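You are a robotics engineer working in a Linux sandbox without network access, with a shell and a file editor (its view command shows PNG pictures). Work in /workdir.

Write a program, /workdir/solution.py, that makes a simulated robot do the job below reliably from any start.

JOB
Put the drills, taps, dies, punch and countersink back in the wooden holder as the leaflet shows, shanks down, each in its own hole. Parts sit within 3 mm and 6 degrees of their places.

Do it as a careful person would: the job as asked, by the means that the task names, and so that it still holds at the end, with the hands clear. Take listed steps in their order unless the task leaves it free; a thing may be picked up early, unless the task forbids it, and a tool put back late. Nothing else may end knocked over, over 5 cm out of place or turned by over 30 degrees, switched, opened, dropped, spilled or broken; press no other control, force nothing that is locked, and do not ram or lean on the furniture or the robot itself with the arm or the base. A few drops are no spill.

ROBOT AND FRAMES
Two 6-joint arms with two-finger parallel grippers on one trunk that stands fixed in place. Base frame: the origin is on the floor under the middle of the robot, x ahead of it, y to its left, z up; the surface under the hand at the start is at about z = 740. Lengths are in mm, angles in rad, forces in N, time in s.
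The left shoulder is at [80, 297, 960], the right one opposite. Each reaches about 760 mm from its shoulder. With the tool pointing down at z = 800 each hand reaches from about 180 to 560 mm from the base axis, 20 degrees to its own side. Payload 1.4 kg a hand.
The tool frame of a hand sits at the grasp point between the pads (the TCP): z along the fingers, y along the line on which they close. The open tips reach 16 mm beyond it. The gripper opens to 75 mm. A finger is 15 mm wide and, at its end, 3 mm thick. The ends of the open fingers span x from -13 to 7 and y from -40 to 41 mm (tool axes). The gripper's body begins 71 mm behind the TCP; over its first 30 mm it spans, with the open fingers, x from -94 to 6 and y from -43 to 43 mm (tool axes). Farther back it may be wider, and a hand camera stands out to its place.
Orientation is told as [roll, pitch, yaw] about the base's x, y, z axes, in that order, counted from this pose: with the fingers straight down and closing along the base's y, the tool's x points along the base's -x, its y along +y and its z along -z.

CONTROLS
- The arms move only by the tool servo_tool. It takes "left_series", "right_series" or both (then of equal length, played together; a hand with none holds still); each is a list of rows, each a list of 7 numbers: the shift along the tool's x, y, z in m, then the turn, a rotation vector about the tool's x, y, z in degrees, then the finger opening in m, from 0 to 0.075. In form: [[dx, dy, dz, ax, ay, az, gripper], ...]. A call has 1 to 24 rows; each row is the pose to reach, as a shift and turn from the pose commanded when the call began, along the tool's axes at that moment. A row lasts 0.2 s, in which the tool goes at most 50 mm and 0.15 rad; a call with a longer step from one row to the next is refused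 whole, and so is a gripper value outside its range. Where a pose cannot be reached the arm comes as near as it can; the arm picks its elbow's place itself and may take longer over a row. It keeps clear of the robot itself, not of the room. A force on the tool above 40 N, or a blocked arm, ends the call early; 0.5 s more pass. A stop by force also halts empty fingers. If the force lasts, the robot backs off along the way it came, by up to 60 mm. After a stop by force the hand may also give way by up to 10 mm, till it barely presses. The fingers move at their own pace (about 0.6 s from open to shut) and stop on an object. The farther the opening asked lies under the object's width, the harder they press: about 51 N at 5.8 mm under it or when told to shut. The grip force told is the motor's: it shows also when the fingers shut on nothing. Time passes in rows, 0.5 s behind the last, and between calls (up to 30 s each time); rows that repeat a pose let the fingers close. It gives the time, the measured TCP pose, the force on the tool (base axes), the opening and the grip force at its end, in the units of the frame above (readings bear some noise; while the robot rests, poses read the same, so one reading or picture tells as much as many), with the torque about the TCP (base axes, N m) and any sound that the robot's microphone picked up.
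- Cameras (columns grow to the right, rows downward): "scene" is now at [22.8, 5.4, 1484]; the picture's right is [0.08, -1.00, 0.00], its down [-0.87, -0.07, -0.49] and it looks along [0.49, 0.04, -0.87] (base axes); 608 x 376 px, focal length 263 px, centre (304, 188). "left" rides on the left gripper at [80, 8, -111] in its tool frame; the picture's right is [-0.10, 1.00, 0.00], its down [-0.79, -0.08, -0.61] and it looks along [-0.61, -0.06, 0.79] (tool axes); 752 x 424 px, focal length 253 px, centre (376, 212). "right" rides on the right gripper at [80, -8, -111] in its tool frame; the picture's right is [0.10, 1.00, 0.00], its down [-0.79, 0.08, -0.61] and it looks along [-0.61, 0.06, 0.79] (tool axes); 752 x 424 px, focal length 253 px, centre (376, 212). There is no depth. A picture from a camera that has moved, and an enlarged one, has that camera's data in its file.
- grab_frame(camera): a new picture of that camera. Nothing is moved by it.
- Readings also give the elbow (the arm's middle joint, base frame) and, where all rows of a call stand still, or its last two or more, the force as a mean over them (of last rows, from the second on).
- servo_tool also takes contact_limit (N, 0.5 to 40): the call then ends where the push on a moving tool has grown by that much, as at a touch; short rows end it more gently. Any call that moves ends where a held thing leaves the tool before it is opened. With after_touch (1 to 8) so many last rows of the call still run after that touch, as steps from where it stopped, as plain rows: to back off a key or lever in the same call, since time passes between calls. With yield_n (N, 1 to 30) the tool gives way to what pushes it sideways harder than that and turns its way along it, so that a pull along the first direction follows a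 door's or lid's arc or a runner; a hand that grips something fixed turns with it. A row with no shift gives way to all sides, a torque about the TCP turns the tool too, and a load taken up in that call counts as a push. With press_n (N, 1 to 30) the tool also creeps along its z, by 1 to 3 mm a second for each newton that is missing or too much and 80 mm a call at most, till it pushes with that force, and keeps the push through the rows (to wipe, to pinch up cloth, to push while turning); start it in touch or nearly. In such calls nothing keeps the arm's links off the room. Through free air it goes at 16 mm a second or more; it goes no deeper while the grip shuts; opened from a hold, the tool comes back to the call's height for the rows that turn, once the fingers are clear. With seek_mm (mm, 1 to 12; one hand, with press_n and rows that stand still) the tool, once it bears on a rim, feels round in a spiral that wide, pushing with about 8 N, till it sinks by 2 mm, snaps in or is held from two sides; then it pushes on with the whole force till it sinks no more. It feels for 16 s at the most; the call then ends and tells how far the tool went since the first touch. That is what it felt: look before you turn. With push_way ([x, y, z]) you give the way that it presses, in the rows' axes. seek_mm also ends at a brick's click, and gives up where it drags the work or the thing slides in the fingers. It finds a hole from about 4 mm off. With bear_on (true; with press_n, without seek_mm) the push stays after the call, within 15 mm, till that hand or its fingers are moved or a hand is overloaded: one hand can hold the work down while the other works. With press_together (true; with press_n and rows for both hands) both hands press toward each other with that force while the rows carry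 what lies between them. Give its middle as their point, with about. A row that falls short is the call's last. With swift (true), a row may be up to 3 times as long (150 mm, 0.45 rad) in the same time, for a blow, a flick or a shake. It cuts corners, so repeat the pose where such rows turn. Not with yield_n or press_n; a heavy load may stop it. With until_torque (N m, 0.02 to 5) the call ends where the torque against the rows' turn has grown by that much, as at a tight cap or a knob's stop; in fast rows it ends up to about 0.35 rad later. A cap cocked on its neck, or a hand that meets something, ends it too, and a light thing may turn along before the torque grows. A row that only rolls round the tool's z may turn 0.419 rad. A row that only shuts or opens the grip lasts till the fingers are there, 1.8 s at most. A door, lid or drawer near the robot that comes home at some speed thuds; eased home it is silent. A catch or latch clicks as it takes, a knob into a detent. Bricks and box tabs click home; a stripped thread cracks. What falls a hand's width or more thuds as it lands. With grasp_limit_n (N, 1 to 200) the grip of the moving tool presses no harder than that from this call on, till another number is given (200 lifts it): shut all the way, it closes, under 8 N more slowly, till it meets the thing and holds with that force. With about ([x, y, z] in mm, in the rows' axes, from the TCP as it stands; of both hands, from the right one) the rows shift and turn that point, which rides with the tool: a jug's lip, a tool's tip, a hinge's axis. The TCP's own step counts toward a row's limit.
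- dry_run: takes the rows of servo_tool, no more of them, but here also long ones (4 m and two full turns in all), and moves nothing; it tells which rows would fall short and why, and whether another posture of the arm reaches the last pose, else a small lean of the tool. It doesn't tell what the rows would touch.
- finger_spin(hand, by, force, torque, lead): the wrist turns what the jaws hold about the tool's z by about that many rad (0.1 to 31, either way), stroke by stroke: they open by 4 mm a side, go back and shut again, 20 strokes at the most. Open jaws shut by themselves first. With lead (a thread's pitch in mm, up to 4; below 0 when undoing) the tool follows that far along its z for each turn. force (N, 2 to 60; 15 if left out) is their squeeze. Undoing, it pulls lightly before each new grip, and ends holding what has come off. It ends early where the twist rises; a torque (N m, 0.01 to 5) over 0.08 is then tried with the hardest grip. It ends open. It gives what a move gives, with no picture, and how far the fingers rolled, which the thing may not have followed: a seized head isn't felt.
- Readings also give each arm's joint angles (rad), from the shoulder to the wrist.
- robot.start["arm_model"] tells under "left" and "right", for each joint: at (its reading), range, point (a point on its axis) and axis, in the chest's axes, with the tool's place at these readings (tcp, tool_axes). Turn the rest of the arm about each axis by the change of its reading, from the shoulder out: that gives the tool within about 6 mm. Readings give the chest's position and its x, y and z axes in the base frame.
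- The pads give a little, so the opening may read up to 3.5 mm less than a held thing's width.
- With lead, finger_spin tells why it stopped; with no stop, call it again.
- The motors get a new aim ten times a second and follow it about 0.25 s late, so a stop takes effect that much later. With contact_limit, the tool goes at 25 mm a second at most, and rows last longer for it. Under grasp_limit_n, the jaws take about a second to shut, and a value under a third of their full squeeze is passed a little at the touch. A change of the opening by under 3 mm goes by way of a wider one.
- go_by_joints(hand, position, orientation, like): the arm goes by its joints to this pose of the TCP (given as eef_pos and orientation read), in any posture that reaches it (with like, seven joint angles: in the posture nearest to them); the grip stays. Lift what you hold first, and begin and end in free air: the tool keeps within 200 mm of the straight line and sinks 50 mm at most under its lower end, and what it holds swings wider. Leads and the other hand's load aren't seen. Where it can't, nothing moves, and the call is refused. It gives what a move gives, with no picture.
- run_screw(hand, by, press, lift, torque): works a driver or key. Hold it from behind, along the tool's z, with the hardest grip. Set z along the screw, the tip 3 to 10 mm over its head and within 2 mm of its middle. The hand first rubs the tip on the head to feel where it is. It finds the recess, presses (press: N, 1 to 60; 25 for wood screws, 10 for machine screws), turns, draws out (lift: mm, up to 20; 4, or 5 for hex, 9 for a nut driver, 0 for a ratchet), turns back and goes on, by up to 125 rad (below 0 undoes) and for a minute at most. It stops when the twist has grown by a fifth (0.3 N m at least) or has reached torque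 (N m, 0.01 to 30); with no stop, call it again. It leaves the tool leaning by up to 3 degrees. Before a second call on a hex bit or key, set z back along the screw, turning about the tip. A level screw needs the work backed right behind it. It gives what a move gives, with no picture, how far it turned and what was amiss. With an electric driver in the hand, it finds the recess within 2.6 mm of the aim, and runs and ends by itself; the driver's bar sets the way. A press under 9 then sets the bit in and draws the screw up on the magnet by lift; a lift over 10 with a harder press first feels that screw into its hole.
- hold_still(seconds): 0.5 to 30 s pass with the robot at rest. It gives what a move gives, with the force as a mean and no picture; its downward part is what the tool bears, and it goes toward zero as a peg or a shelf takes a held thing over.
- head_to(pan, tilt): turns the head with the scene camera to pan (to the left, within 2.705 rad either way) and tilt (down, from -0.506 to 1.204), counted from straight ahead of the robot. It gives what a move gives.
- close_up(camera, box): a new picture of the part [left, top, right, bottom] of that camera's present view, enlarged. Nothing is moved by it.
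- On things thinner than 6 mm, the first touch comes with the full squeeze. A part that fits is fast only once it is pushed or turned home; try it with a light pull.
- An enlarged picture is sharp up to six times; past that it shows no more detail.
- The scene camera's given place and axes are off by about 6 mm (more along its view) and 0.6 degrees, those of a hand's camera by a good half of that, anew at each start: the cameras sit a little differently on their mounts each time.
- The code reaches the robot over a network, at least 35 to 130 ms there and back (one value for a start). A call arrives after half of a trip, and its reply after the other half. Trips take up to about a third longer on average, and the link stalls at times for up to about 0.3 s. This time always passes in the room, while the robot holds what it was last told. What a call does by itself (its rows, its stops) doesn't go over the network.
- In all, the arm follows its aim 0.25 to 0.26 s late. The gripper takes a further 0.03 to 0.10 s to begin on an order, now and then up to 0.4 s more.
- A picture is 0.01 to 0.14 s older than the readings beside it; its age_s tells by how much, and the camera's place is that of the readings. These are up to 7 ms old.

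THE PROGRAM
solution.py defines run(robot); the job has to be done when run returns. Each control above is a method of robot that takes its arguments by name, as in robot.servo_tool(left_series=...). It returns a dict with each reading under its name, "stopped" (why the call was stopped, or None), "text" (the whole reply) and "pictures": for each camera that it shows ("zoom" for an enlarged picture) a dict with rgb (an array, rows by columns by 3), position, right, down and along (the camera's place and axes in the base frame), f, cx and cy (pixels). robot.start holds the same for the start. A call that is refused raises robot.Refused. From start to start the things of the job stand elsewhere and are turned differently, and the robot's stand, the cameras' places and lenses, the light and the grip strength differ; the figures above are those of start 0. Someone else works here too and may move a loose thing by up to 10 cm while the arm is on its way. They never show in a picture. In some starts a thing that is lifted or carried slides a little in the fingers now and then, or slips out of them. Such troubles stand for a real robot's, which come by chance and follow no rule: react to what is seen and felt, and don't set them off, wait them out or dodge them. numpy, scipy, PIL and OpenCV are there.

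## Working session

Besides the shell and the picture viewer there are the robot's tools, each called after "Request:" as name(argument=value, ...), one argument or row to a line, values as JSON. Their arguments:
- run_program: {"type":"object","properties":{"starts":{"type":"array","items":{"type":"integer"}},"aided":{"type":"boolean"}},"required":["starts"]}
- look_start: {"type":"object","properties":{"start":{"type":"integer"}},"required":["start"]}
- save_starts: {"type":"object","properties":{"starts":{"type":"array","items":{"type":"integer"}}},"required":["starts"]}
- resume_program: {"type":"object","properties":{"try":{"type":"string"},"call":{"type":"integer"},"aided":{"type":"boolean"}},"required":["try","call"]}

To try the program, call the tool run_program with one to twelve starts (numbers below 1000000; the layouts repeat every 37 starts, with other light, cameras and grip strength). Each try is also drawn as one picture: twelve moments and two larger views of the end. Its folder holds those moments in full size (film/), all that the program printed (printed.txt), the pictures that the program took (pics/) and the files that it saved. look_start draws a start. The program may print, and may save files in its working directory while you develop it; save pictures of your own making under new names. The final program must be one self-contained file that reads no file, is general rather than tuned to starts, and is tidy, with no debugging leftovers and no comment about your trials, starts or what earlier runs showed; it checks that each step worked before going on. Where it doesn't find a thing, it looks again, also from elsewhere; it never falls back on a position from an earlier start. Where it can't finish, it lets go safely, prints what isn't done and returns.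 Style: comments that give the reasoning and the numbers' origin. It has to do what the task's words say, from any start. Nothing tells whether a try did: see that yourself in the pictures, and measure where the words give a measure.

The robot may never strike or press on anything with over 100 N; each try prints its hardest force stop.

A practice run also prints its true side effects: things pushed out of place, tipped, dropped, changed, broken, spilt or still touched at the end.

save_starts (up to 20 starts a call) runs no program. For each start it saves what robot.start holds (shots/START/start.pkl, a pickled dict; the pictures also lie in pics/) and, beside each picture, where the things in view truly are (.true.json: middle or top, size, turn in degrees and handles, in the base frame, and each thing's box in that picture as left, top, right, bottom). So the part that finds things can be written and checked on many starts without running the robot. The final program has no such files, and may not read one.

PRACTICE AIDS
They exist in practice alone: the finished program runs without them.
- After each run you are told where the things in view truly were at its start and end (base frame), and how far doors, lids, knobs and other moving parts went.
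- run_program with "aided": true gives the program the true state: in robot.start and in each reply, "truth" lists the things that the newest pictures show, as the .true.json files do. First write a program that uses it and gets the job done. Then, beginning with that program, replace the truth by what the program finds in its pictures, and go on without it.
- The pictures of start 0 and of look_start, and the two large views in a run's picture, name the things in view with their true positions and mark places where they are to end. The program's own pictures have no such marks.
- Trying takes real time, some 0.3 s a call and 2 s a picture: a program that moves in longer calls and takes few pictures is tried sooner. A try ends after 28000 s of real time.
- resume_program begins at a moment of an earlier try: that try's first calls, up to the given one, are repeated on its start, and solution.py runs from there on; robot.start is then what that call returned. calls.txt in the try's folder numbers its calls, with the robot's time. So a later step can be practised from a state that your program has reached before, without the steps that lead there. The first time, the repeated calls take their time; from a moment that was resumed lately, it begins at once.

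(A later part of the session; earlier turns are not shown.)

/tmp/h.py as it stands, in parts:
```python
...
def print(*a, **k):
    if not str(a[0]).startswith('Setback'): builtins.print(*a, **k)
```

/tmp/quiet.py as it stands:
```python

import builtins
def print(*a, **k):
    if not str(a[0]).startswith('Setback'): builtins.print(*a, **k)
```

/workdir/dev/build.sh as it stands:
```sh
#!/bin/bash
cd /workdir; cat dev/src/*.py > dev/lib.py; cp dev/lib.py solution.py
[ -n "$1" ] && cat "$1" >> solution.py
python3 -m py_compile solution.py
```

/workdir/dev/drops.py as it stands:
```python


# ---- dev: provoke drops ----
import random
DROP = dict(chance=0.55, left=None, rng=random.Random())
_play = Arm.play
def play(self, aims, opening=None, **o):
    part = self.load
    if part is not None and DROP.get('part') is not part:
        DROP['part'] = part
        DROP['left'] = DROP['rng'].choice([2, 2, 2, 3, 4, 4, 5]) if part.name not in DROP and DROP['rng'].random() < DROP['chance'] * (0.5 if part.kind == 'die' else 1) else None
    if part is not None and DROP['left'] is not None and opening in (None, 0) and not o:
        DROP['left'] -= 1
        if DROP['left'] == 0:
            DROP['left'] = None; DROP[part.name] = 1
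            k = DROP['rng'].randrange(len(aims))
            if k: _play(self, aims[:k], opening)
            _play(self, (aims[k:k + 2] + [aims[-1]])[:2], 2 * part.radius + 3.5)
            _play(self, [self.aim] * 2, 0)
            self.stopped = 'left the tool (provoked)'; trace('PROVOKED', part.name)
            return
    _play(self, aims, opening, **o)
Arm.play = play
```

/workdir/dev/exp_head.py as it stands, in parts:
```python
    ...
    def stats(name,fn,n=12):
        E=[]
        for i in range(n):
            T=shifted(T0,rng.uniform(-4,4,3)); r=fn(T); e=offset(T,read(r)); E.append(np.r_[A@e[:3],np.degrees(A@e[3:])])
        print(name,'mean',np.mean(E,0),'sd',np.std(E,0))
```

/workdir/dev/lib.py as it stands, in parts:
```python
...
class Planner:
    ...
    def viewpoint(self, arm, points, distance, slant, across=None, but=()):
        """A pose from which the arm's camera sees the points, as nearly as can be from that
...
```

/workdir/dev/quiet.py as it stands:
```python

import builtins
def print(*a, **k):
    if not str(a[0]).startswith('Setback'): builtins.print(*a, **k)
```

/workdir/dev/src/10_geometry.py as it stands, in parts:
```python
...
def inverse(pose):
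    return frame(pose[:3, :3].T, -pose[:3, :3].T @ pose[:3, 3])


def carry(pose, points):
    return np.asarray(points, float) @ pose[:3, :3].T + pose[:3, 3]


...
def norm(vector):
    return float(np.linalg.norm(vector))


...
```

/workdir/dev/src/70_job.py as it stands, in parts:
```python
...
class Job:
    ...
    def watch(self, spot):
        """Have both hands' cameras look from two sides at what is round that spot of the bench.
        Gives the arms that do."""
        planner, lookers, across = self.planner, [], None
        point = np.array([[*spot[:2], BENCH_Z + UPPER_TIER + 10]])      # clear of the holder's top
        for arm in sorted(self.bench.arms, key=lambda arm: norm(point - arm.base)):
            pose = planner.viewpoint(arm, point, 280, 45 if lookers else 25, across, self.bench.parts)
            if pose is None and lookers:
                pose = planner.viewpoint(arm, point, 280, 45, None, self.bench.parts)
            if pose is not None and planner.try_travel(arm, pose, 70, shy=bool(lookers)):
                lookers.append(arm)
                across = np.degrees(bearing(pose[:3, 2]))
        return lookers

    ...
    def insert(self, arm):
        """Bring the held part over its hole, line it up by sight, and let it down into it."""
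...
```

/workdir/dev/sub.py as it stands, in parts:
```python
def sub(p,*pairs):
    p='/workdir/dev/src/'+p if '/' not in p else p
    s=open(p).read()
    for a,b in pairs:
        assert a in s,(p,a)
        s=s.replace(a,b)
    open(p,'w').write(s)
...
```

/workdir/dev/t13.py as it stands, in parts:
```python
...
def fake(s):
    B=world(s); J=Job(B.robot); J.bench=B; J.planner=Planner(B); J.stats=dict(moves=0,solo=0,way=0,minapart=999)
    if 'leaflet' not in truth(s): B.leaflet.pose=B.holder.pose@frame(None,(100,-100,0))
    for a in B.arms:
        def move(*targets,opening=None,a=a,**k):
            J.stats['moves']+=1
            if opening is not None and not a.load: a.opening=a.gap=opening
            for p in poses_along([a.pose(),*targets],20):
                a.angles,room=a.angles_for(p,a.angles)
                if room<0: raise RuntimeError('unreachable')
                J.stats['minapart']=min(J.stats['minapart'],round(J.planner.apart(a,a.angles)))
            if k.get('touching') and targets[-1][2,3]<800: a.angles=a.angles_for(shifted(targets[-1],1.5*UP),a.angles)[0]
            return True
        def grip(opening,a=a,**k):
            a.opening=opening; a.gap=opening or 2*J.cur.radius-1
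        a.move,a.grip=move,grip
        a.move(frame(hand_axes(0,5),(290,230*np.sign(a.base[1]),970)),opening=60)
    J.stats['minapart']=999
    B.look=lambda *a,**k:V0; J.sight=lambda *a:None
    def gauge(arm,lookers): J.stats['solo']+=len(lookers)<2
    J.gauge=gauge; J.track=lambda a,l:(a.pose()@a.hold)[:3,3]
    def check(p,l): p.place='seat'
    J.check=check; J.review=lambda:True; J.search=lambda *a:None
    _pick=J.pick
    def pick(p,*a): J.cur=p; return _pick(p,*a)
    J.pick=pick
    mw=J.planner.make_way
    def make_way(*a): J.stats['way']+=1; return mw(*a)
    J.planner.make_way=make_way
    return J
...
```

```bash
cd /workdir/dev; export OMP_NUM_THREADS=1; python3 - <<'EOF'
import sys; sys.path.insert(0,'/workdir/dev')
from sub import *
sub('70_job.py',('''        for arm in sorted(self.bench.arms, key=lambda arm: norm(point - arm.base)):
            pose = planner.viewpoint(arm, point, 280, 45 if lookers''','''        # An arm that finds the other in its way gets a second go once that has moved.
        for arm in 2 * sorted(self.bench.arms, key=lambda arm: norm(point - arm.base)):
            if arm in lookers:
                continue
            pose = planner.viewpoint(arm, point, 280, 45 if lookers'''))
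sub('/workdir/dev/t13.py',("J.review=lambda:True;","J.review=lambda:J.stats.update(review=len(J.watch(carry(B.holder.pose,(0,-98,0)))),rack=len(J.watch(B.rack.pose[:3,3]))) or True;"))
EOF
./build.sh dev/harness.py; (python3 t13.py $(seq 0 2 36) > /tmp/a.txt 2>&1 & python3 t13.py $(seq 1 2 35) > /tmp/b.txt 2>&1; wait); sort -n /tmp/a.txt /tmp/b.txt | cut -c1-150
```

```text
                         ^^^^^^^^^^^^^^^^^^
                         ^^^^^^^^^^^^^^^^^^
                         ^^^^^^^^^^^^^^^^^^
                         ^^^^^^^^^^^^^^^^^^
                         ^^^^^^^^^^^^^^^^^^
                         ^^^^^^^^^^^^^^^^^^
                         ^^^^^^^^^^^^^^^^^^
                         ^^^^^^^^^^^^^^^^^^
                         ^^^^^^^^^^^^^^^^^^
                         ^^^^^^^^^^^^^^^^^^
                         ^^^^^^^^^^^^^^^^^^
                         ^^^^^^^^^^^^^^^^^^
                         ^^^^^^^^^^^^^^^^^^
                         ^^^^^^^^^^^^^^^^^^
                         ^^^^^^^^^^^^^^^^^^
                         ^^^^^^^^^^^^^^^^^^
                         ^^^^^^^^^^^^^^^^^^
                         ^^^^^^^^^^^^^^^^^^
                         ^^^^^^^^^^^^^^^^^^
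                         ^^^^^^^^^^^^^^^^^^
                         ^^^^^^^^^^^^^^^^^^
                         ^^^^^^^^^^^^^^^^^^
                         ^^^^^^^^^^^^^^^^^^
                         ^^^^^^^^^^^^^^^^^^
                         ^^^^^^^^^^^^^^^^^^
                         ^^^^^^^^^^^^^^^^^^
                         ^^^^^^^^^^^^^^^^^^
                         ^^^^^^^^^^^^^^^^^^
                         ^^^^^^^^^^^^^^^^^^
                         ^^^^^^^^^^^^^^^^^^
                         ^^^^^^^^^^^^^^^^^^
                         ^^^^^^^^^^^^^^^^^^
                         ^^^^^^^^^^^^^^^^^^
                         ^^^^^^^^^^^^^^^^^^
                         ^^^^^^^^^^^^^^^^^^
                         ^^^^^^^^^^^^^^^^^^
                         ^^^^^^^^^^^^^^^^^^
           ~~~~~~~~~~~^^^^^^^^^^^^^^^^^^
           ~~~~~~~~~~~^^^^^^^^^^^^^^^^^^
           ~~~~~~~~~~~^^^^^^^^^^^^^^^^^^
           ~~~~~~~~~~~^^^^^^^^^^^^^^^^^^
           ~~~~~~~~~~~^^^^^^^^^^^^^^^^^^
           ~~~~~~~~~~~^^^^^^^^^^^^^^^^^^
           ~~~~~~~~~~~^^^^^^^^^^^^^^^^^^
           ~~~~~~~~~~~^^^^^^^^^^^^^^^^^^
           ~~~~~~~~~~~^^^^^^^^^^^^^^^^^^
           ~~~~~~~~~~~^^^^^^^^^^^^^^^^^^
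           ~~~~~~~~~~~^^^^^^^^^^^^^^^^^^
           ~~~~~~~~~~~^^^^^^^^^^^^^^^^^^
           ~~~~~~~~~~~^^^^^^^^^^^^^^^^^^
           ~~~~~~~~~~~^^^^^^^^^^^^^^^^^^
           ~~~~~~~~~~~^^^^^^^^^^^^^^^^^^
           ~~~~~~~~~~~^^^^^^^^^^^^^^^^^^
           ~~~~~~~~~~~^^^^^^^^^^^^^^^^^^
           ~~~~~~~~~~~^^^^^^^^^^^^^^^^^^
           ~~~~~~~~~~~^^^^^^^^^^^^^^^^^^
           ~~~~~~~~~~~^^^^^^^^^^^^^^^^^^
           ~~~~~~~~~~~^^^^^^^^^^^^^^^^^^
           ~~~~~~~~~~~^^^^^^^^^^^^^^^^^^
           ~~~~~~~~~~~^^^^^^^^^^^^^^^^^^
           ~~~~~~~~~~~^^^^^^^^^^^^^^^^^^
           ~~~~~~~~~~~^^^^^^^^^^^^^^^^^^
           ~~~~~~~~~~~^^^^^^^^^^^^^^^^^^
           ~~~~~~~~~~~^^^^^^^^^^^^^^^^^^
           ~~~~~~~~~~~^^^^^^^^^^^^^^^^^^
           ~~~~~~~~~~~^^^^^^^^^^^^^^^^^^
           ~~~~~~~~~~~^^^^^^^^^^^^^^^^^^
           ~~~~~~~~~~~^^^^^^^^^^^^^^^^^^
           ~~~~~~~~~~~^^^^^^^^^^^^^^^^^^
           ~~~~~~~~~~~^^^^^^^^^^^^^^^^^^
           ~~~~~~~~~~~^^^^^^^^^^^^^^^^^^
           ~~~~~~~~~~~^^^^^^^^^^^^^^^^^^
           ~~~~~~~~~~~^^^^^^^^^^^^^^^^^^
           ~~~~~~~~~~~^^^^^^^^^^^^^^^^^^
           ~~~~~~~~~~~~^^^^^^
           ~~~~~~~~~~~~^^^^^^
           ~~~~~~~~~~~~^^^^^^
           ~~~~~~~~~~~~^^^^^^
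           ~~~~~~~~~~~~^^^^^^
           ~~~~~~~~~~~~^^^^^^
           ~~~~~~~~~~~~^^^^^^
           ~~~~~~~~~~~~^^^^^^
           ~~~~~~~~~~~~^^^^^^
           ~~~~~~~~~~~~^^^^^^
           ~~~~~~~~~~~~^^^^^^
           ~~~~~~~~~~~~^^^^^^
           ~~~~~~~~~~~~^^^^^^
           ~~~~~~~~~~~~^^^^^^
           ~~~~~~~~~~~~^^^^^^
           ~~~~~~~~~~~~^^^^^^
           ~~~~~~~~~~~~^^^^^^
           ~~~~~~~~~~~~^^^^^^
           ~~~~~~~~~~~~^^^^^^
           ~~~~~~~~~~~~^^^^^^
           ~~~~~~~~~~~~^^^^^^
           ~~~~~~~~~~~~^^^^^^
           ~~~~~~~~~~~~^^^^^^
           ~~~~~~~~~~~~^^^^^^
           ~~~~~~~~~~~~^^^^^^
           ~~~~~~~~~~~~^^^^^^
           ~~~~~~~~~~~~^^^^^^
           ~~~~~~~~~~~~^^^^^^
           ~~~~~~~~~~~~^^^^^^
           ~~~~~~~~~~~~^^^^^^
           ~~~~~~~~~~~~^^^^^^
           ~~~~~~~~~~~~^^^^^^
           ~~~~~~~~~~~~^^^^^^
           ~~~~~~~~~~~~^^^^^^
           ~~~~~~~~~~~~^^^^^^
           ~~~~~~~~~~~~^^^^^^
           ~~~~~~~~~~~~^^^^^^
         ~~~~~~^^
         ~~~~~~^^
         ~~~~~~^^
         ~~~~~~^^
         ~~~~~~^^
         ~~~~~~^^
         ~~~~~~^^
         ~~~~~~^^
         ~~~~~~^^
         ~~~~~~^^
         ~~~~~~^^
         ~~~~~~^^
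         ~~~~~~^^
         ~~~~~~^^
         ~~~~~~^^
         ~~~~~~^^
         ~~~~~~^^
         ~~~~~~^^
         ~~~~~~^^
         ~~~~~~^^
         ~~~~~~^^
         ~~~~~~^^
         ~~~~~~^^
         ~~~~~~^^
         ~~~~~~^^
         ~~~~~~^^
         ~~~~~~^^
         ~~~~~~^^
         ~~~~~~^^
         ~~~~~~^^
         ~~~~~~^^
         ~~~~~~^^
         ~~~~~~^^
         ~~~~~~^^
         ~~~~~~^^
         ~~~~~~^^
         ~~~~~~^^
    if not self.insist(self.find_holder):
    if not self.insist(self.find_holder):
    if not self.insist(self.find_holder):
    if not self.insist(self.find_holder):
    if not self.insist(self.find_holder):
    if not self.insist(self.find_holder):
    if not self.insist(self.find_holder):
    if not self.insist(self.find_holder):
    if not self.insist(self.find_holder):
    if not self.insist(self.find_holder):
    if not self.insist(self.find_holder):
    if not self.insist(self.find_holder):
    if not self.insist(self.find_holder):
    if not self.insist(self.find_holder):
    if not self.insist(self.find_holder):
    if not self.insist(self.find_holder):
    if not self.insist(self.find_holder):
    if not self.insist(self.find_holder):
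    if not self.insist(self.find_holder):
    if not self.insist(self.find_holder):
    if not self.insist(self.find_holder):
    if not self.insist(self.find_holder):
    if not self.insist(self.find_holder):
    if not self.insist(self.find_holder):
    if not self.insist(self.find_holder):
    if not self.insist(self.find_holder):
    if not self.insist(self.find_holder):
    if not self.insist(self.find_holder):
    if not self.insist(self.find_holder):
    if not self.insist(self.find_holder):
    if not self.insist(self.find_holder):
    if not self.insist(self.find_holder):
    if not self.insist(self.find_holder):
    if not self.insist(self.find_holder):
    if not self.insist(self.find_holder):
    if not self.insist(self.find_holder):
    if not self.insist(self.find_holder):
    return self.attempt(step) or self.attempt(step)
    return self.attempt(step) or self.attempt(step)
    return self.attempt(step) or self.attempt(step)
    return self.attempt(step) or self.attempt(step)
    return self.attempt(step) or self.attempt(step)
    return self.attempt(step) or self.attempt(step)
    return self.attempt(step) or self.attempt(step)
    return self.attempt(step) or self.attempt(step)
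    return self.attempt(step) or self.attempt(step)
    return self.attempt(step) or self.attempt(step)
    return self.attempt(step) or self.attempt(step)
    return self.attempt(step) or self.attempt(step)
    return self.attempt(step) or self.attempt(step)
    return self.attempt(step) or self.attempt(step)
    return self.attempt(step) or self.attempt(step)
    return self.attempt(step) or self.attempt(step)
    return self.attempt(step) or self.attempt(step)
    return self.attempt(step) or self.attempt(step)
    return self.attempt(step) or self.attempt(step)
    return self.attempt(step) or self.attempt(step)
    return self.attempt(step) or self.attempt(step)
    return self.attempt(step) or self.attempt(step)
    return self.attempt(step) or self.attempt(step)
    return self.attempt(step) or self.attempt(step)
    return self.attempt(step) or self.attempt(step)
    return self.attempt(step) or self.attempt(step)
    return self.attempt(step) or self.attempt(step)
    return self.attempt(step) or self.attempt(step)
    return self.attempt(step) or self.attempt(step)
    return self.attempt(step) or self.attempt(step)
    return self.attempt(step) or self.attempt(step)
    return self.attempt(step) or self.attempt(step)
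    return self.attempt(step) or self.attempt(step)
    return self.attempt(step) or self.attempt(step)
    return self.attempt(step) or self.attempt(step)
    return self.attempt(step) or self.attempt(step)
    return self.attempt(step) or self.attempt(step)
    setbacks = (Setback, self.robot.Refused, IndexError, ValueError)
    setbacks = (Setback, self.robot.Refused, IndexError, ValueError)
    setbacks = (Setback, self.robot.Refused, IndexError, ValueError)
    setbacks = (Setback, self.robot.Refused, IndexError, ValueError)
    setbacks = (Setback, self.robot.Refused, IndexError, ValueError)
    setbacks = (Setback, self.robot.Refused, IndexError, ValueError)
    setbacks = (Setback, self.robot.Refused, IndexError, ValueError)
    setbacks = (Setback, self.robot.Refused, IndexError, ValueError)
    setbacks = (Setback, self.robot.Refused, IndexError, ValueError)
    setbacks = (Setback, self.robot.Refused, IndexError, ValueError)
    setbacks = (Setback, self.robot.Refused, IndexError, ValueError)
    setbacks = (Setback, self.robot.Refused, IndexError, ValueError)
    setbacks = (Setback, self.robot.Refused, IndexError, ValueError)
    setbacks = (Setback, self.robot.Refused, IndexError, ValueError)
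    setbacks = (Setback, self.robot.Refused, IndexError, ValueError)
    setbacks = (Setback, self.robot.Refused, IndexError, ValueError)
    setbacks = (Setback, self.robot.Refused, IndexError, ValueError)
    setbacks = (Setback, self.robot.Refused, IndexError, ValueError)
    setbacks = (Setback, self.robot.Refused, IndexError, ValueError)
    setbacks = (Setback, self.robot.Refused, IndexError, ValueError)
    setbacks = (Setback, self.robot.Refused, IndexError, ValueError)
    setbacks = (Setback, self.robot.Refused, IndexError, ValueError)
    setbacks = (Setback, self.robot.Refused, IndexError, ValueError)
    setbacks = (Setback, self.robot.Refused, IndexError, ValueError)
    setbacks = (Setback, self.robot.Refused, IndexError, ValueError)
    setbacks = (Setback, self.robot.Refused, IndexError, ValueError)
    setbacks = (Setback, self.robot.Refused, IndexError, ValueError)
    setbacks = (Setback, self.robot.Refused, IndexError, ValueError)
    setbacks = (Setback, self.robot.Refused, IndexError, ValueError)
    setbacks = (Setback, self.robot.Refused, IndexError, ValueError)
    setbacks = (Setback, self.robot.Refused, IndexError, ValueError)
    setbacks = (Setback, self.robot.Refused, IndexError, ValueError)
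    setbacks = (Setback, self.robot.Refused, IndexError, ValueError)
    setbacks = (Setback, self.robot.Refused, IndexError, ValueError)
    setbacks = (Setback, self.robot.Refused, IndexError, ValueError)
    setbacks = (Setback, self.robot.Refused, IndexError, ValueError)
    setbacks = (Setback, self.robot.Refused, IndexError, ValueError)
    try: J.work()
    try: J.work()
    try: J.work()
    try: J.work()
    try: J.work()
    try: J.work()
    try: J.work()
    try: J.work()
    try: J.work()
    try: J.work()
    try: J.work()
    try: J.work()
    try: J.work()
    try: J.work()
    try: J.work()
    try: J.work()
    try: J.work()
    try: J.work()
    try: J.work()
    try: J.work()
    try: J.work()
    try: J.work()
    try: J.work()
    try: J.work()
    try: J.work()
    try: J.work()
    try: J.work()
    try: J.work()
    try: J.work()
    try: J.work()
    try: J.work()
    try: J.work()
    try: J.work()
    try: J.work()
    try: J.work()
    try: J.work()
    try: J.work()
  File "/workdir/dev/lib.py", line 2383, in attempt
  File "/workdir/dev/lib.py", line 2383, in attempt
  File "/workdir/dev/lib.py", line 2383, in attempt
  File "/workdir/dev/lib.py", line 2383, in attempt
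  File "/workdir/dev/lib.py", line 2383, in attempt
  File "/workdir/dev/lib.py", line 2383, in attempt
  File "/workdir/dev/lib.py", line 2383, in attempt
  File "/workdir/dev/lib.py", line 2383, in attempt
  File "/workdir/dev/lib.py", line 2383, in attempt
  File "/workdir/dev/lib.py", line 2383, in attempt
  File "/workdir/dev/lib.py", line 2383, in attempt
  File "/workdir/dev/lib.py", line 2383, in attempt
  File "/workdir/dev/lib.py", line 2383, in attempt
  File "/workdir/dev/lib.py", line 2383, in attempt
  File "/workdir/dev/lib.py", line 2383, in attempt
  File "/workdir/dev/lib.py", line 2383, in attempt
  File "/workdir/dev/lib.py", line 2383, in attempt
  File "/workdir/dev/lib.py", line 2383, in attempt
  File "/workdir/dev/lib.py", line 2383, in attempt
  File "/workdir/dev/lib.py", line 2383, in attempt
  File "/workdir/dev/lib.py", line 2383, in attempt
  File "/workdir/dev/lib.py", line 2383, in attempt
  File "/workdir/dev/lib.py", line 2383, in attempt
  File "/workdir/dev/lib.py", line 2383, in attempt
  File "/workdir/dev/lib.py", line 2383, in attempt
  File "/workdir/dev/lib.py", line 2383, in attempt
  File "/workdir/dev/lib.py", line 2383, in attempt
  File "/workdir/dev/lib.py", line 2383, in attempt
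  File "/workdir/dev/lib.py", line 2383, in attempt
  File "/workdir/dev/lib.py", line 2383, in attempt
  File "/workdir/dev/lib.py", line 2383, in attempt
  File "/workdir/dev/lib.py", line 2383, in attempt
  File "/workdir/dev/lib.py", line 2383, in attempt
  File "/workdir/dev/lib.py", line 2383, in attempt
  File "/workdir/dev/lib.py", line 2383, in attempt
  File "/workdir/dev/lib.py", line 2383, in attempt
  File "/workdir/dev/lib.py", line 2383, in attempt
  File "/workdir/dev/lib.py", line 2396, in insist
  File "/workdir/dev/lib.py", line 2396, in insist
  File "/workdir/dev/lib.py", line 2396, in insist
  File "/workdir/dev/lib.py", line 2396, in insist
  File "/workdir/dev/lib.py", line 2396, in insist
  File "/workdir/dev/lib.py", line 2396, in insist
  File "/workdir/dev/lib.py", line 2396, in insist
  File "/workdir/dev/lib.py", line 2396, in insist
  File "/workdir/dev/lib.py", line 2396, in insist
  File "/workdir/dev/lib.py", line 2396, in insist
  File "/workdir/dev/lib.py", line 2396, in insist
  File "/workdir/dev/lib.py", line 2396, in insist
  File "/workdir/dev/lib.py", line 2396, in insist
  File "/workdir/dev/lib.py", line 2396, in insist
  File "/workdir/dev/lib.py", line 2396, in insist
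  File "/workdir/dev/lib.py", line 2396, in insist
  File "/workdir/dev/lib.py", line 2396, in insist
  File "/workdir/dev/lib.py", line 2396, in insist
  File "/workdir/dev/lib.py", line 2396, in insist
  File "/workdir/dev/lib.py", line 2396, in insist
  File "/workdir/dev/lib.py", line 2396, in insist
  File "/workdir/dev/lib.py", line 2396, in insist
  File "/workdir/dev/lib.py", line 2396, in insist
  File "/workdir/dev/lib.py", line 2396, in insist
  File "/workdir/dev/lib.py", line 2396, in insist
  File "/workdir/dev/lib.py", line 2396, in insist
  File "/workdir/dev/lib.py", line 2396, in insist
  File "/workdir/dev/lib.py", line 2396, in insist
  File "/workdir/dev/lib.py", line 2396, in insist
  File "/workdir/dev/lib.py", line 2396, in insist
  File "/workdir/dev/lib.py", line 2396, in insist
  File "/workdir/dev/lib.py", line 2396, in insist
  File "/workdir/dev/lib.py", line 2396, in insist
  File "/workdir/dev/lib.py", line 2396, in insist
  File "/workdir/dev/lib.py", line 2396, in insist
  File "/workdir/dev/lib.py", line 2396, in insist
  File "/workdir/dev/lib.py", line 2396, in insist
  File "/workdir/dev/lib.py", line 2432, in work
  File "/workdir/dev/lib.py", line 2432, in work
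  File "/workdir/dev/lib.py", line 2432, in work
  File "/workdir/dev/lib.py", line 2432, in work
  File "/workdir/dev/lib.py", line 2432, in work
  File "/workdir/dev/lib.py", line 2432, in work
  File "/workdir/dev/lib.py", line 2432, in work
  File "/workdir/dev/lib.py", line 2432, in work
  File "/workdir/dev/lib.py", line 2432, in work
  File "/workdir/dev/lib.py", line 2432, in work
  File "/workdir/dev/lib.py", line 2432, in work
  File "/workdir/dev/lib.py", line 2432, in work
  File "/workdir/dev/lib.py", line 2432, in work
  File "/workdir/dev/lib.py", line 2432, in work
  File "/workdir/dev/lib.py", line 2432, in work
  File "/workdir/dev/lib.py", line 2432, in work
  File "/workdir/dev/lib.py", line 2432, in work
  File "/workdir/dev/lib.py", line 2432, in work
  File "/workdir/dev/lib.py", line 2432, in work
  File "/workdir/dev/lib.py", line 2432, in work
  File "/workdir/dev/lib.py", line 2432, in work
  File "/workdir/dev/lib.py", line 2432, in work
  File "/workdir/dev/lib.py", line 2432, in work
  File "/workdir/dev/lib.py", line 2432, in work
  File "/workdir/dev/lib.py", line 2432, in work
  File "/workdir/dev/lib.py", line 2432, in work
  File "/workdir/dev/lib.py", line 2432, in work
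  File "/workdir/dev/lib.py", line 2432, in work
  File "/workdir/dev/lib.py", line 2432, in work
  File "/workdir/dev/lib.py", line 2432, in work
  File "/workdir/dev/lib.py", line 2432, in work
  File "/workdir/dev/lib.py", line 2432, in work
  File "/workdir/dev/lib.py", line 2432, in work
  File "/workdir/dev/lib.py", line 2432, in work
  File "/workdir/dev/lib.py", line 2432, in work
  File "/workdir/dev/lib.py", line 2432, in work
  File "/workdir/dev/lib.py", line 2432, in work
  File "/workdir/dev/t13.py", line 38, in <module>
  File "/workdir/dev/t13.py", line 38, in <module>
  File "/workdir/dev/t13.py", line 38, in <module>
  File "/workdir/dev/t13.py", line 38, in <module>
  File "/workdir/dev/t13.py", line 38, in <module>
  File "/workdir/dev/t13.py", line 38, in <module>
  File "/workdir/dev/t13.py", line 38, in <module>
  File "/workdir/dev/t13.py", line 38, in <module>
  File "/workdir/dev/t13.py", line 38, in <module>
  File "/workdir/dev/t13.py", line 38, in <module>
  File "/workdir/dev/t13.py", line 38, in <module>
  File "/workdir/dev/t13.py", line 38, in <module>
  File "/workdir/dev/t13.py", line 38, in <module>
  File "/workdir/dev/t13.py", line 38, in <module>
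  File "/workdir/dev/t13.py", line 38, in <module>
  File "/workdir/dev/t13.py", line 38, in <module>
  File "/workdir/dev/t13.py", line 38, in <module>
  File "/workdir/dev/t13.py", line 38, in <module>
  File "/workdir/dev/t13.py", line 38, in <module>
  File "/workdir/dev/t13.py", line 38, in <module>
  File "/workdir/dev/t13.py", line 38, in <module>
  File "/workdir/dev/t13.py", line 38, in <module>
  File "/workdir/dev/t13.py", line 38, in <module>
  File "/workdir/dev/t13.py", line 38, in <module>
  File "/workdir/dev/t13.py", line 38, in <module>
  File "/workdir/dev/t13.py", line 38, in <module>
  File "/workdir/dev/t13.py", line 38, in <module>
  File "/workdir/dev/t13.py", line 38, in <module>
  File "/workdir/dev/t13.py", line 38, in <module>
  File "/workdir/dev/t13.py", line 38, in <module>
  File "/workdir/dev/t13.py", line 38, in <module>
  File "/workdir/dev/t13.py", line 38, in <module>
  File "/workdir/dev/t13.py", line 38, in <module>
  File "/workdir/dev/t13.py", line 38, in <module>
  File "/workdir/dev/t13.py", line 38, in <module>
  File "/workdir/dev/t13.py", line 38, in <module>
  File "/workdir/dev/t13.py", line 38, in <module>
0 moves 2 solo 0 way 0 minapart 999 0 left ['14 mm drill', '10.2 mm drill', '8.5 mm drill', '6.8 mm drill', 'punch', 'M16 tap', 'M12 tap', 'M10 tap', 
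AttributeError: 'Fake' object has no attribute 'Refused'
AttributeError: 'Fake' object has no attribute 'Refused'
AttributeError: 'Fake' object has no attribute 'Refused'
AttributeError: 'Fake' object has no attribute 'Refused'
AttributeError: 'Fake' object has no attribute 'Refused'
AttributeError: 'Fake' object has no attribute 'Refused'
AttributeError: 'Fake' object has no attribute 'Refused'
AttributeError: 'Fake' object has no attribute 'Refused'
AttributeError: 'Fake' object has no attribute 'Refused'
AttributeError: 'Fake' object has no attribute 'Refused'
AttributeError: 'Fake' object has no attribute 'Refused'
AttributeError: 'Fake' object has no attribute 'Refused'
AttributeError: 'Fake' object has no attribute 'Refused'
AttributeError: 'Fake' object has no attribute 'Refused'
AttributeError: 'Fake' object has no attribute 'Refused'
AttributeError: 'Fake' object has no attribute 'Refused'
AttributeError: 'Fake' object has no attribute 'Refused'
AttributeError: 'Fake' object has no attribute 'Refused'
AttributeError: 'Fake' object has no attribute 'Refused'
AttributeError: 'Fake' object has no attribute 'Refused'
AttributeError: 'Fake' object has no attribute 'Refused'
AttributeError: 'Fake' object has no attribute 'Refused'
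AttributeError: 'Fake' object has no attribute 'Refused'
AttributeError: 'Fake' object has no attribute 'Refused'
AttributeError: 'Fake' object has no attribute 'Refused'
AttributeError: 'Fake' object has no attribute 'Refused'
AttributeError: 'Fake' object has no attribute 'Refused'
AttributeError: 'Fake' object has no attribute 'Refused'
AttributeError: 'Fake' object has no attribute 'Refused'
AttributeError: 'Fake' object has no attribute 'Refused'
AttributeError: 'Fake' object has no attribute 'Refused'
AttributeError: 'Fake' object has no attribute 'Refused'
AttributeError: 'Fake' object has no attribute 'Refused'
AttributeError: 'Fake' object has no attribute 'Refused'
AttributeError: 'Fake' object has no attribute 'Refused'
AttributeError: 'Fake' object has no attribute 'Refused'
AttributeError: 'Fake' object has no attribute 'Refused'
Traceback (most recent call last):
Traceback (most recent call last):
Traceback (most recent call last):
Traceback (most recent call last):
Traceback (most recent call last):
Traceback (most recent call last):
Traceback (most recent call last):
Traceback (most recent call last):
Traceback (most recent call last):
Traceback (most recent call last):
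Traceback (most recent call last):
Traceback (most recent call last):
Traceback (most recent call last):
Traceback (most recent call last):
Traceback (most recent call last):
Traceback (most recent call last):
Traceback (most recent call last):
Traceback (most recent call last):
Traceback (most recent call last):
Traceback (most recent call last):
Traceback (most recent call last):
Traceback (most recent call last):
Traceback (most recent call last):
Traceback (most recent call last):
Traceback (most recent call last):
Traceback (most recent call last):
Traceback (most recent call last):
Traceback (most recent call last):
Traceback (most recent call last):
Traceback (most recent call last):
Traceback (most recent call last):
Traceback (most recent call last):
Traceback (most recent call last):
Traceback (most recent call last):
Traceback (most recent call last):
Traceback (most recent call last):
Traceback (most recent call last):
1 moves 2 solo 0 way 0 minapart 999 0 left ['14 mm drill', '10.2 mm drill', '8.5 mm drill', '6.8 mm drill', 'punch', 'M16 tap', 'M12 tap', 'M10 tap', 
2 moves 2 solo 0 way 0 minapart 999 0 left ['14 mm drill', '10.2 mm drill', '8.5 mm drill', '6.8 mm drill', 'punch', 'M16 tap', 'M12 tap', 'M10 tap', 
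3 moves 2 solo 0 way 0 minapart 999 0 left ['14 mm drill', '10.2 mm drill', '8.5 mm drill', '6.8 mm drill', 'punch', 'M16 tap', 'M12 tap', 'M10 tap', 
4 moves 2 solo 0 way 0 minapart 999 0 left ['14 mm drill', '10.2 mm drill', '8.5 mm drill', '6.8 mm drill', 'punch', 'M16 tap', 'M12 tap', 'M10 tap', 
5 moves 2 solo 0 way 0 minapart 999 0 left ['14 mm drill', '10.2 mm drill', '8.5 mm drill', '6.8 mm drill', 'punch', 'M16 tap', 'M12 tap', 'M10 tap', 
6 moves 2 solo 0 way 0 minapart 999 0 left ['14 mm drill', '10.2 mm drill', '8.5 mm drill', '6.8 mm drill', 'punch', 'M16 tap', 'M12 tap', 'M10 tap', 
7 moves 2 solo 0 way 0 minapart 999 0 left ['14 mm drill', '10.2 mm drill', '8.5 mm drill', '6.8 mm drill', 'punch', 'M16 tap', 'M12 tap', 'M10 tap', 
8 moves 2 solo 0 way 0 minapart 999 0 left ['14 mm drill', '10.2 mm drill', '8.5 mm drill', '6.8 mm drill', 'punch', 'M16 tap', 'M12 tap', 'M10 tap', 
9 moves 2 solo 0 way 0 minapart 999 0 left ['14 mm drill', '10.2 mm drill', '8.5 mm drill', '6.8 mm drill', 'punch', 'M16 tap', 'M12 tap', 'M10 tap', 
10 moves 2 solo 0 way 0 minapart 999 0 left ['14 mm drill', '10.2 mm drill', '8.5 mm drill', '6.8 mm drill', 'punch', 'M16 tap', 'M12 tap', 'M10 tap',
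11 moves 2 solo 0 way 0 minapart 999 0 left ['14 mm drill', '10.2 mm drill', '8.5 mm drill', '6.8 mm drill', 'punch', 'M16 tap', 'M12 tap', 'M10 tap',
12 moves 2 solo 0 way 0 minapart 999 0 left ['14 mm drill', '10.2 mm drill', '8.5 mm drill', '6.8 mm drill', 'punch', 'M16 tap', 'M12 tap', 'M10 tap',
13 moves 2 solo 0 way 0 minapart 999 0 left ['14 mm drill', '10.2 mm drill', '8.5 mm drill', '6.8 mm drill', 'punch', 'M16 tap', 'M12 tap', 'M10 tap',
14 moves 2 solo 0 way 0 minapart 999 0 left ['14 mm drill', '10.2 mm drill', '8.5 mm drill', '6.8 mm drill', 'punch', 'M16 tap', 'M12 tap', 'M10 tap',
15 moves 2 solo 0 way 0 minapart 999 0 left ['14 mm drill', '10.2 mm drill', '8.5 mm drill', '6.8 mm drill', 'punch', 'M16 tap', 'M12 tap', 'M10 tap',
16 moves 2 solo 0 way 0 minapart 999 0 left ['14 mm drill', '10.2 mm drill', '8.5 mm drill', '6.8 mm drill', 'punch', 'M16 tap', 'M12 tap', 'M10 tap',
17 moves 2 solo 0 way 0 minapart 999 0 left ['14 mm drill', '10.2 mm drill', '8.5 mm drill', '6.8 mm drill', 'punch', 'M16 tap', 'M12 tap', 'M10 tap',
18 moves 2 solo 0 way 0 minapart 999 0 left ['14 mm drill', '10.2 mm drill', '8.5 mm drill', '6.8 mm drill', 'punch', 'M16 tap', 'M12 tap', 'M10 tap',
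19 moves 2 solo 0 way 0 minapart 999 0 left ['14 mm drill', '10.2 mm drill', '8.5 mm drill', '6.8 mm drill', 'punch', 'M16 tap', 'M12 tap', 'M10 tap',
20 moves 2 solo 0 way 0 minapart 999 0 left ['14 mm drill', '10.2 mm drill', '8.5 mm drill', '6.8 mm drill', 'punch', 'M16 tap', 'M12 tap', 'M10 tap',
21 moves 2 solo 0 way 0 minapart 999 0 left ['14 mm drill', '10.2 mm drill', '8.5 mm drill', '6.8 mm drill', 'punch', 'M16 tap', 'M12 tap', 'M10 tap',
22 moves 2 solo 0 way 0 minapart 999 0 left ['14 mm drill', '10.2 mm drill', '8.5 mm drill', '6.8 mm drill', 'punch', 'M16 tap', 'M12 tap', 'M10 tap',
23 moves 2 solo 0 way 0 minapart 999 0 left ['14 mm drill', '10.2 mm drill', '8.5 mm drill', '6.8 mm drill', 'punch', 'M16 tap', 'M12 tap', 'M10 tap',
24 moves 2 solo 0 way 0 minapart 999 0 left ['14 mm drill', '10.2 mm drill', '8.5 mm drill', '6.8 mm drill', 'punch', 'M16 tap', 'M12 tap', 'M10 tap',
25 moves 2 solo 0 way 0 minapart 999 0 left ['14 mm drill', '10.2 mm drill', '8.5 mm drill', '6.8 mm drill', 'punch', 'M16 tap', 'M12 tap', 'M10 tap',
26 moves 2 solo 0 way 0 minapart 999 0 left ['14 mm drill', '10.2 mm drill', '8.5 mm drill', '6.8 mm drill', 'punch', 'M16 tap', 'M12 tap', 'M10 tap',
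27 moves 2 solo 0 way 0 minapart 999 0 left ['14 mm drill', '10.2 mm drill', '8.5 mm drill', '6.8 mm drill', 'punch', 'M16 tap', 'M12 tap', 'M10 tap',
28 moves 2 solo 0 way 0 minapart 999 0 left ['14 mm drill', '10.2 mm drill', '8.5 mm drill', '6.8 mm drill', 'punch', 'M16 tap', 'M12 tap', 'M10 tap',
29 moves 2 solo 0 way 0 minapart 999 0 left ['14 mm drill', '10.2 mm drill', '8.5 mm drill', '6.8 mm drill', 'punch', 'M16 tap', 'M12 tap', 'M10 tap',
30 moves 2 solo 0 way 0 minapart 999 0 left ['14 mm drill', '10.2 mm drill', '8.5 mm drill', '6.8 mm drill', 'punch', 'M16 tap', 'M12 tap', 'M10 tap',
31 moves 2 solo 0 way 0 minapart 999 0 left ['14 mm drill', '10.2 mm drill', '8.5 mm drill', '6.8 mm drill', 'punch', 'M16 tap', 'M12 tap', 'M10 tap',
32 moves 2 solo 0 way 0 minapart 999 0 left ['14 mm drill', '10.2 mm drill', '8.5 mm drill', '6.8 mm drill', 'punch', 'M16 tap', 'M12 tap', 'M10 tap',
33 moves 2 solo 0 way 0 minapart 999 0 left ['14 mm drill', '10.2 mm drill', '8.5 mm drill', '6.8 mm drill', 'punch', 'M16 tap', 'M12 tap', 'M10 tap',
34 moves 2 solo 0 way 0 minapart 999 0 left ['14 mm drill', '10.2 mm drill', '8.5 mm drill', '6.8 mm drill', 'punch', 'M16 tap', 'M12 tap', 'M10 tap',
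35 moves 2 solo 0 way 0 minapart 999 0 left ['14 mm drill', '10.2 mm drill', '8.5 mm drill', '6.8 mm drill', 'punch', 'M16 tap', 'M12 tap', 'M10 tap',
36 moves 2 solo 0 way 0 minapart 999 0 left ['14 mm drill', '10.2 mm drill', '8.5 mm drill', '6.8 mm drill', 'punch', 'M16 tap', 'M12 tap', 'M10 tap',
```

```bash
cd /workdir/dev; export OMP_NUM_THREADS=1; sed -i 's/    B=world(s); J=Job(B.robot)/    B=world(s); B.robot.Refused=KeyError; J=Job(B.robot)/' t13.py; python3 t13.py 0 2>&1 | tail -n 4 | cut -c1-200
```

```text
0 moves 188 solo 1 way 8 minapart 13 review 2 rack 2 22 left [] []
```

```bash
cd /workdir/dev; export OMP_NUM_THREADS=1; (python3 t13.py $(seq 2 2 36) > /tmp/a.txt 2>&1 & python3 t13.py $(seq 1 2 35) > /tmp/b.txt 2>&1; wait); cat /tmp/a.txt /tmp/b.txt | grep -E '^[0-9]+ moves' | sort -n | sed -E 's/moves [0-9]+ //; s/way [0-9]+ //; s/ [0-9]+ left/ left/' | cut -c1-110 | head -40
```

```text
1 solo 0 minapart 27 review 2 rack 2 left [] []
2 solo 0 minapart 33 review 2 rack 2 left [] ['staging countersink [22 -285 27]', 'staging M8 die None', 'stag
3 solo 0 minapart 29 review 2 rack 2 left [] ['staging M8 die [22 -385 4.5]']
4 solo 0 minapart 13 review 2 rack 2 left [] []
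5 solo 2 minapart 16 review 2 rack 2 left [] []
6 solo 0 minapart 27 review 2 rack 2 left [] []
7 solo 0 minapart 20 review 2 rack 2 left [] []
8 solo 0 minapart 27 review 2 rack 2 left [] []
9 solo 0 minapart 25 review 2 rack 2 left [] []
10 solo 0 minapart 23 review 2 rack 2 left [] ['staging countersink [22 -335 27]']
11 solo 0 minapart 17 review 2 rack 2 left [] []
12 solo 0 minapart 39 review 2 rack 2 left [] []
13 solo 1 minapart 15 review 2 rack 2 left [] []
14 solo 0 minapart 20 review 2 rack 2 left [] []
15 solo 0 minapart 14 review 2 rack 2 left [] []
16 solo 1 minapart 16 review 2 rack 2 left [] []
17 solo 0 minapart 31 review 2 rack 2 left [] []
18 solo 0 minapart 23 review 2 rack 2 left [] []
19 solo 0 minapart 26 review 2 rack 2 left [] []
20 solo 0 minapart 23 review 2 rack 2 left [] []
21 solo 0 minapart 36 review 2 rack 2 left [] []
22 solo 0 minapart 29 review 2 rack 2 left [] []
23 solo 0 minapart 25 review 2 rack 2 left [] []
24 solo 0 minapart 29 review 2 rack 2 left [] []
25 solo 0 minapart 39 review 2 rack 2 left [] []
26 solo 0 minapart 29 review 2 rack 2 left [] []
27 solo 0 minapart 44 left ['M16 die', 'M12 die', 'M10 die', 'M8 die'] ['staging countersink None', 'staging c
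28 solo 0 minapart 20 review 2 rack 2 left [] []
29 solo 0 minapart 33 review 2 rack 2 left [] []
30 solo 0 minapart 27 review 2 rack 2 left [] []
31 solo 0 minapart 26 review 2 rack 2 left [] []
32 solo 0 minapart 29 review 2 rack 2 left [] []
33 solo 0 minapart 30 review 2 rack 2 left [] []
34 solo 0 minapart 28 review 2 rack 2 left [] []
35 solo 0 minapart 35 review 2 rack 2 left [] []
36 solo 0 minapart 28 review 2 rack 2 left [] []
```

```bash
cd /workdir/dev; export OMP_NUM_THREADS=1; grep -B16 '^27 moves' /tmp/b.txt | cut -c1-260
```

```text
21 moves 180 solo 0 way 8 minapart 36 review 2 rack 2 21 left [] []
23 moves 187 solo 0 way 7 minapart 25 review 2 rack 2 17 left [] []
25 moves 188 solo 0 way 8 minapart 39 review 2 rack 2 22 left [] []
y", line 1968, in search_stray
    pose = find_stray(bench, lookers, part, spot) if lookers else None
           ~~~~~~~~~~^^^^^^^^^^^^^^^^^^^^^^^^^^^^
  File "/workdir/dev/lib.py", line 1528, in find_stray
    likely = sorted(likely_rests(bench, look(), part, centre), key=lambda entry: -entry[0])
                    ~~~~~~~~~~~~^^^^^^^^^^^^^^^^^^^^^^^^^^^^^
  File "/workdir/dev/lib.py", line 1487, in likely_rests
    found = best(in_holes(bench, part), 2, 1.8, part.depth)
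  File "/workdir/dev/lib.py", line 1477, in best
    poses = facing(*rests, views[0].eye) @ frame(None, part.length / 2 * UP)
                           ^^^^^^^^^^^^
AttributeError: type object 'V0' has no attribute 'eye'

27 moves 116 solo 0 way 1 minapart 44 33 left ['M16 die', 'M12 die', 'M10 die', 'M8 die'] ['staging countersink None', 'staging countersink None']
```

```bash
cd /workdir/dev; export OMP_NUM_THREADS=1; for r in ../runs/0{26,27,28,29,30,31,32,33,34,35,36,40}_start*; do s=${r##*start}; if [ $((s%37)) = 27 ] && [ -f $r/trace.txt ]; then echo $r; grep -E 'grip counters|staging counters' $r/trace.txt | head -5; fi; done 2>/dev/null; cat t10.py | head -30; python3 - <<'EOF'
from t13 import *
J=fake(27); B=J.bench; H=inverse(B.holder.pose)
print(B.holder.pose[:3,3], [(p.name,carry(H,p.pose[:3,3]).round()) for p in B.parts if p.place=='loose'], carry(H,B.leaflet.pose[:3,3]), carry(H,B.rack.pose[:3,3]))
EOF
```

```text
../runs/026_start64
#39 grip countersink [left 40 35]
#384 grip countersink [left 40 35]
../runs/040_start2025
#22 grip countersink [left 40 35]
#920 grip countersink [left 40 35]
# offline planning over all layouts, from true positions
from t7 import *
H=json.load(open('holders2.json')); H['6']=[474,135,0]
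PEG=dict(zip(['14 mm drill','10.2 mm drill'],['largest twist drill','large twist drill']))
def world(s):
    r=Fake(); r.start=pickle.load(open(f'/workdir/shots/{s}/start.pkl','rb')); B=Bench(r); T=truth(s)
    h=H[str(s)]; B.holder.pose=flat_frame(h[0],h[1],740,np.radians(h[2]))
    a,b=[np.array(T[n]['centre'][:2]) for n in PEG.values()]; R=flat_frame(0,0,740,bearing(b-a)); R[:2,3]=(a+b)/2-R[:2,:2]@(0,21); B.rack.pose=R
    L=T.get('leaflet'); 
    B.leaflet.pose=flat_frame(*L['centre'][:2],740,np.radians(L['yaw']+90))@frame(None,(-60.5,0,0)) if L else B.holder.pose@frame(None,(62,-100,0))
    for p in B.parts:
        if p.racked: p.place='rack'
        elif NAMES[p.name] in T: p.place="loose"; p.pose=flat_frame(*T[NAMES[p.name]]['centre'][:2],740)
    B.rack.put(R); B.things(); return B
if __name__=='__main__':
  for s in map(int,sys.argv[1:]):
    B=world(s); P=Planner(B); t=time.time(); o=[]
    for p in B.parts:
        if p.place is None: o.append('?'); continue
        seat=B.seat_of(p)-p.depth*UP
        g=P.grip(p,p.pose[:3,3],seat); sc=float(lib.TRACE[-1].split(p.name)[1].split()[0])
        o.append(f"{g[0].side[0]}{np.degrees(np.arcsin(-g[1][0,2])):.0f}:{sc:.0f}" if g else 'NONE')
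        p.place='seat'; p.pose=frame(None,seat)
    print(s,' '.join(o),round(time.time()-t),flush=True)
[496.28 105.75 740.  ] [('countersink', array([140.,  50.,   0.])), ('M16 die', array([  -3., -319.,    0.])), ('M12 die', array([-142., -335.,    0.])), ('M10 die', array([-116., -154.,    0.])), ('M8 die', array([-108., -252.,    0.]))] [ 100. -100.    0.] [-69.14 127.85   0.  ]
```

```bash
cd /workdir/dev; cat harness.py drops.py quiet.py > /tmp/h.py; ./build.sh /tmp/h.py; cp -r src /tmp/src_ctx10b
```

```text
(no output)
```

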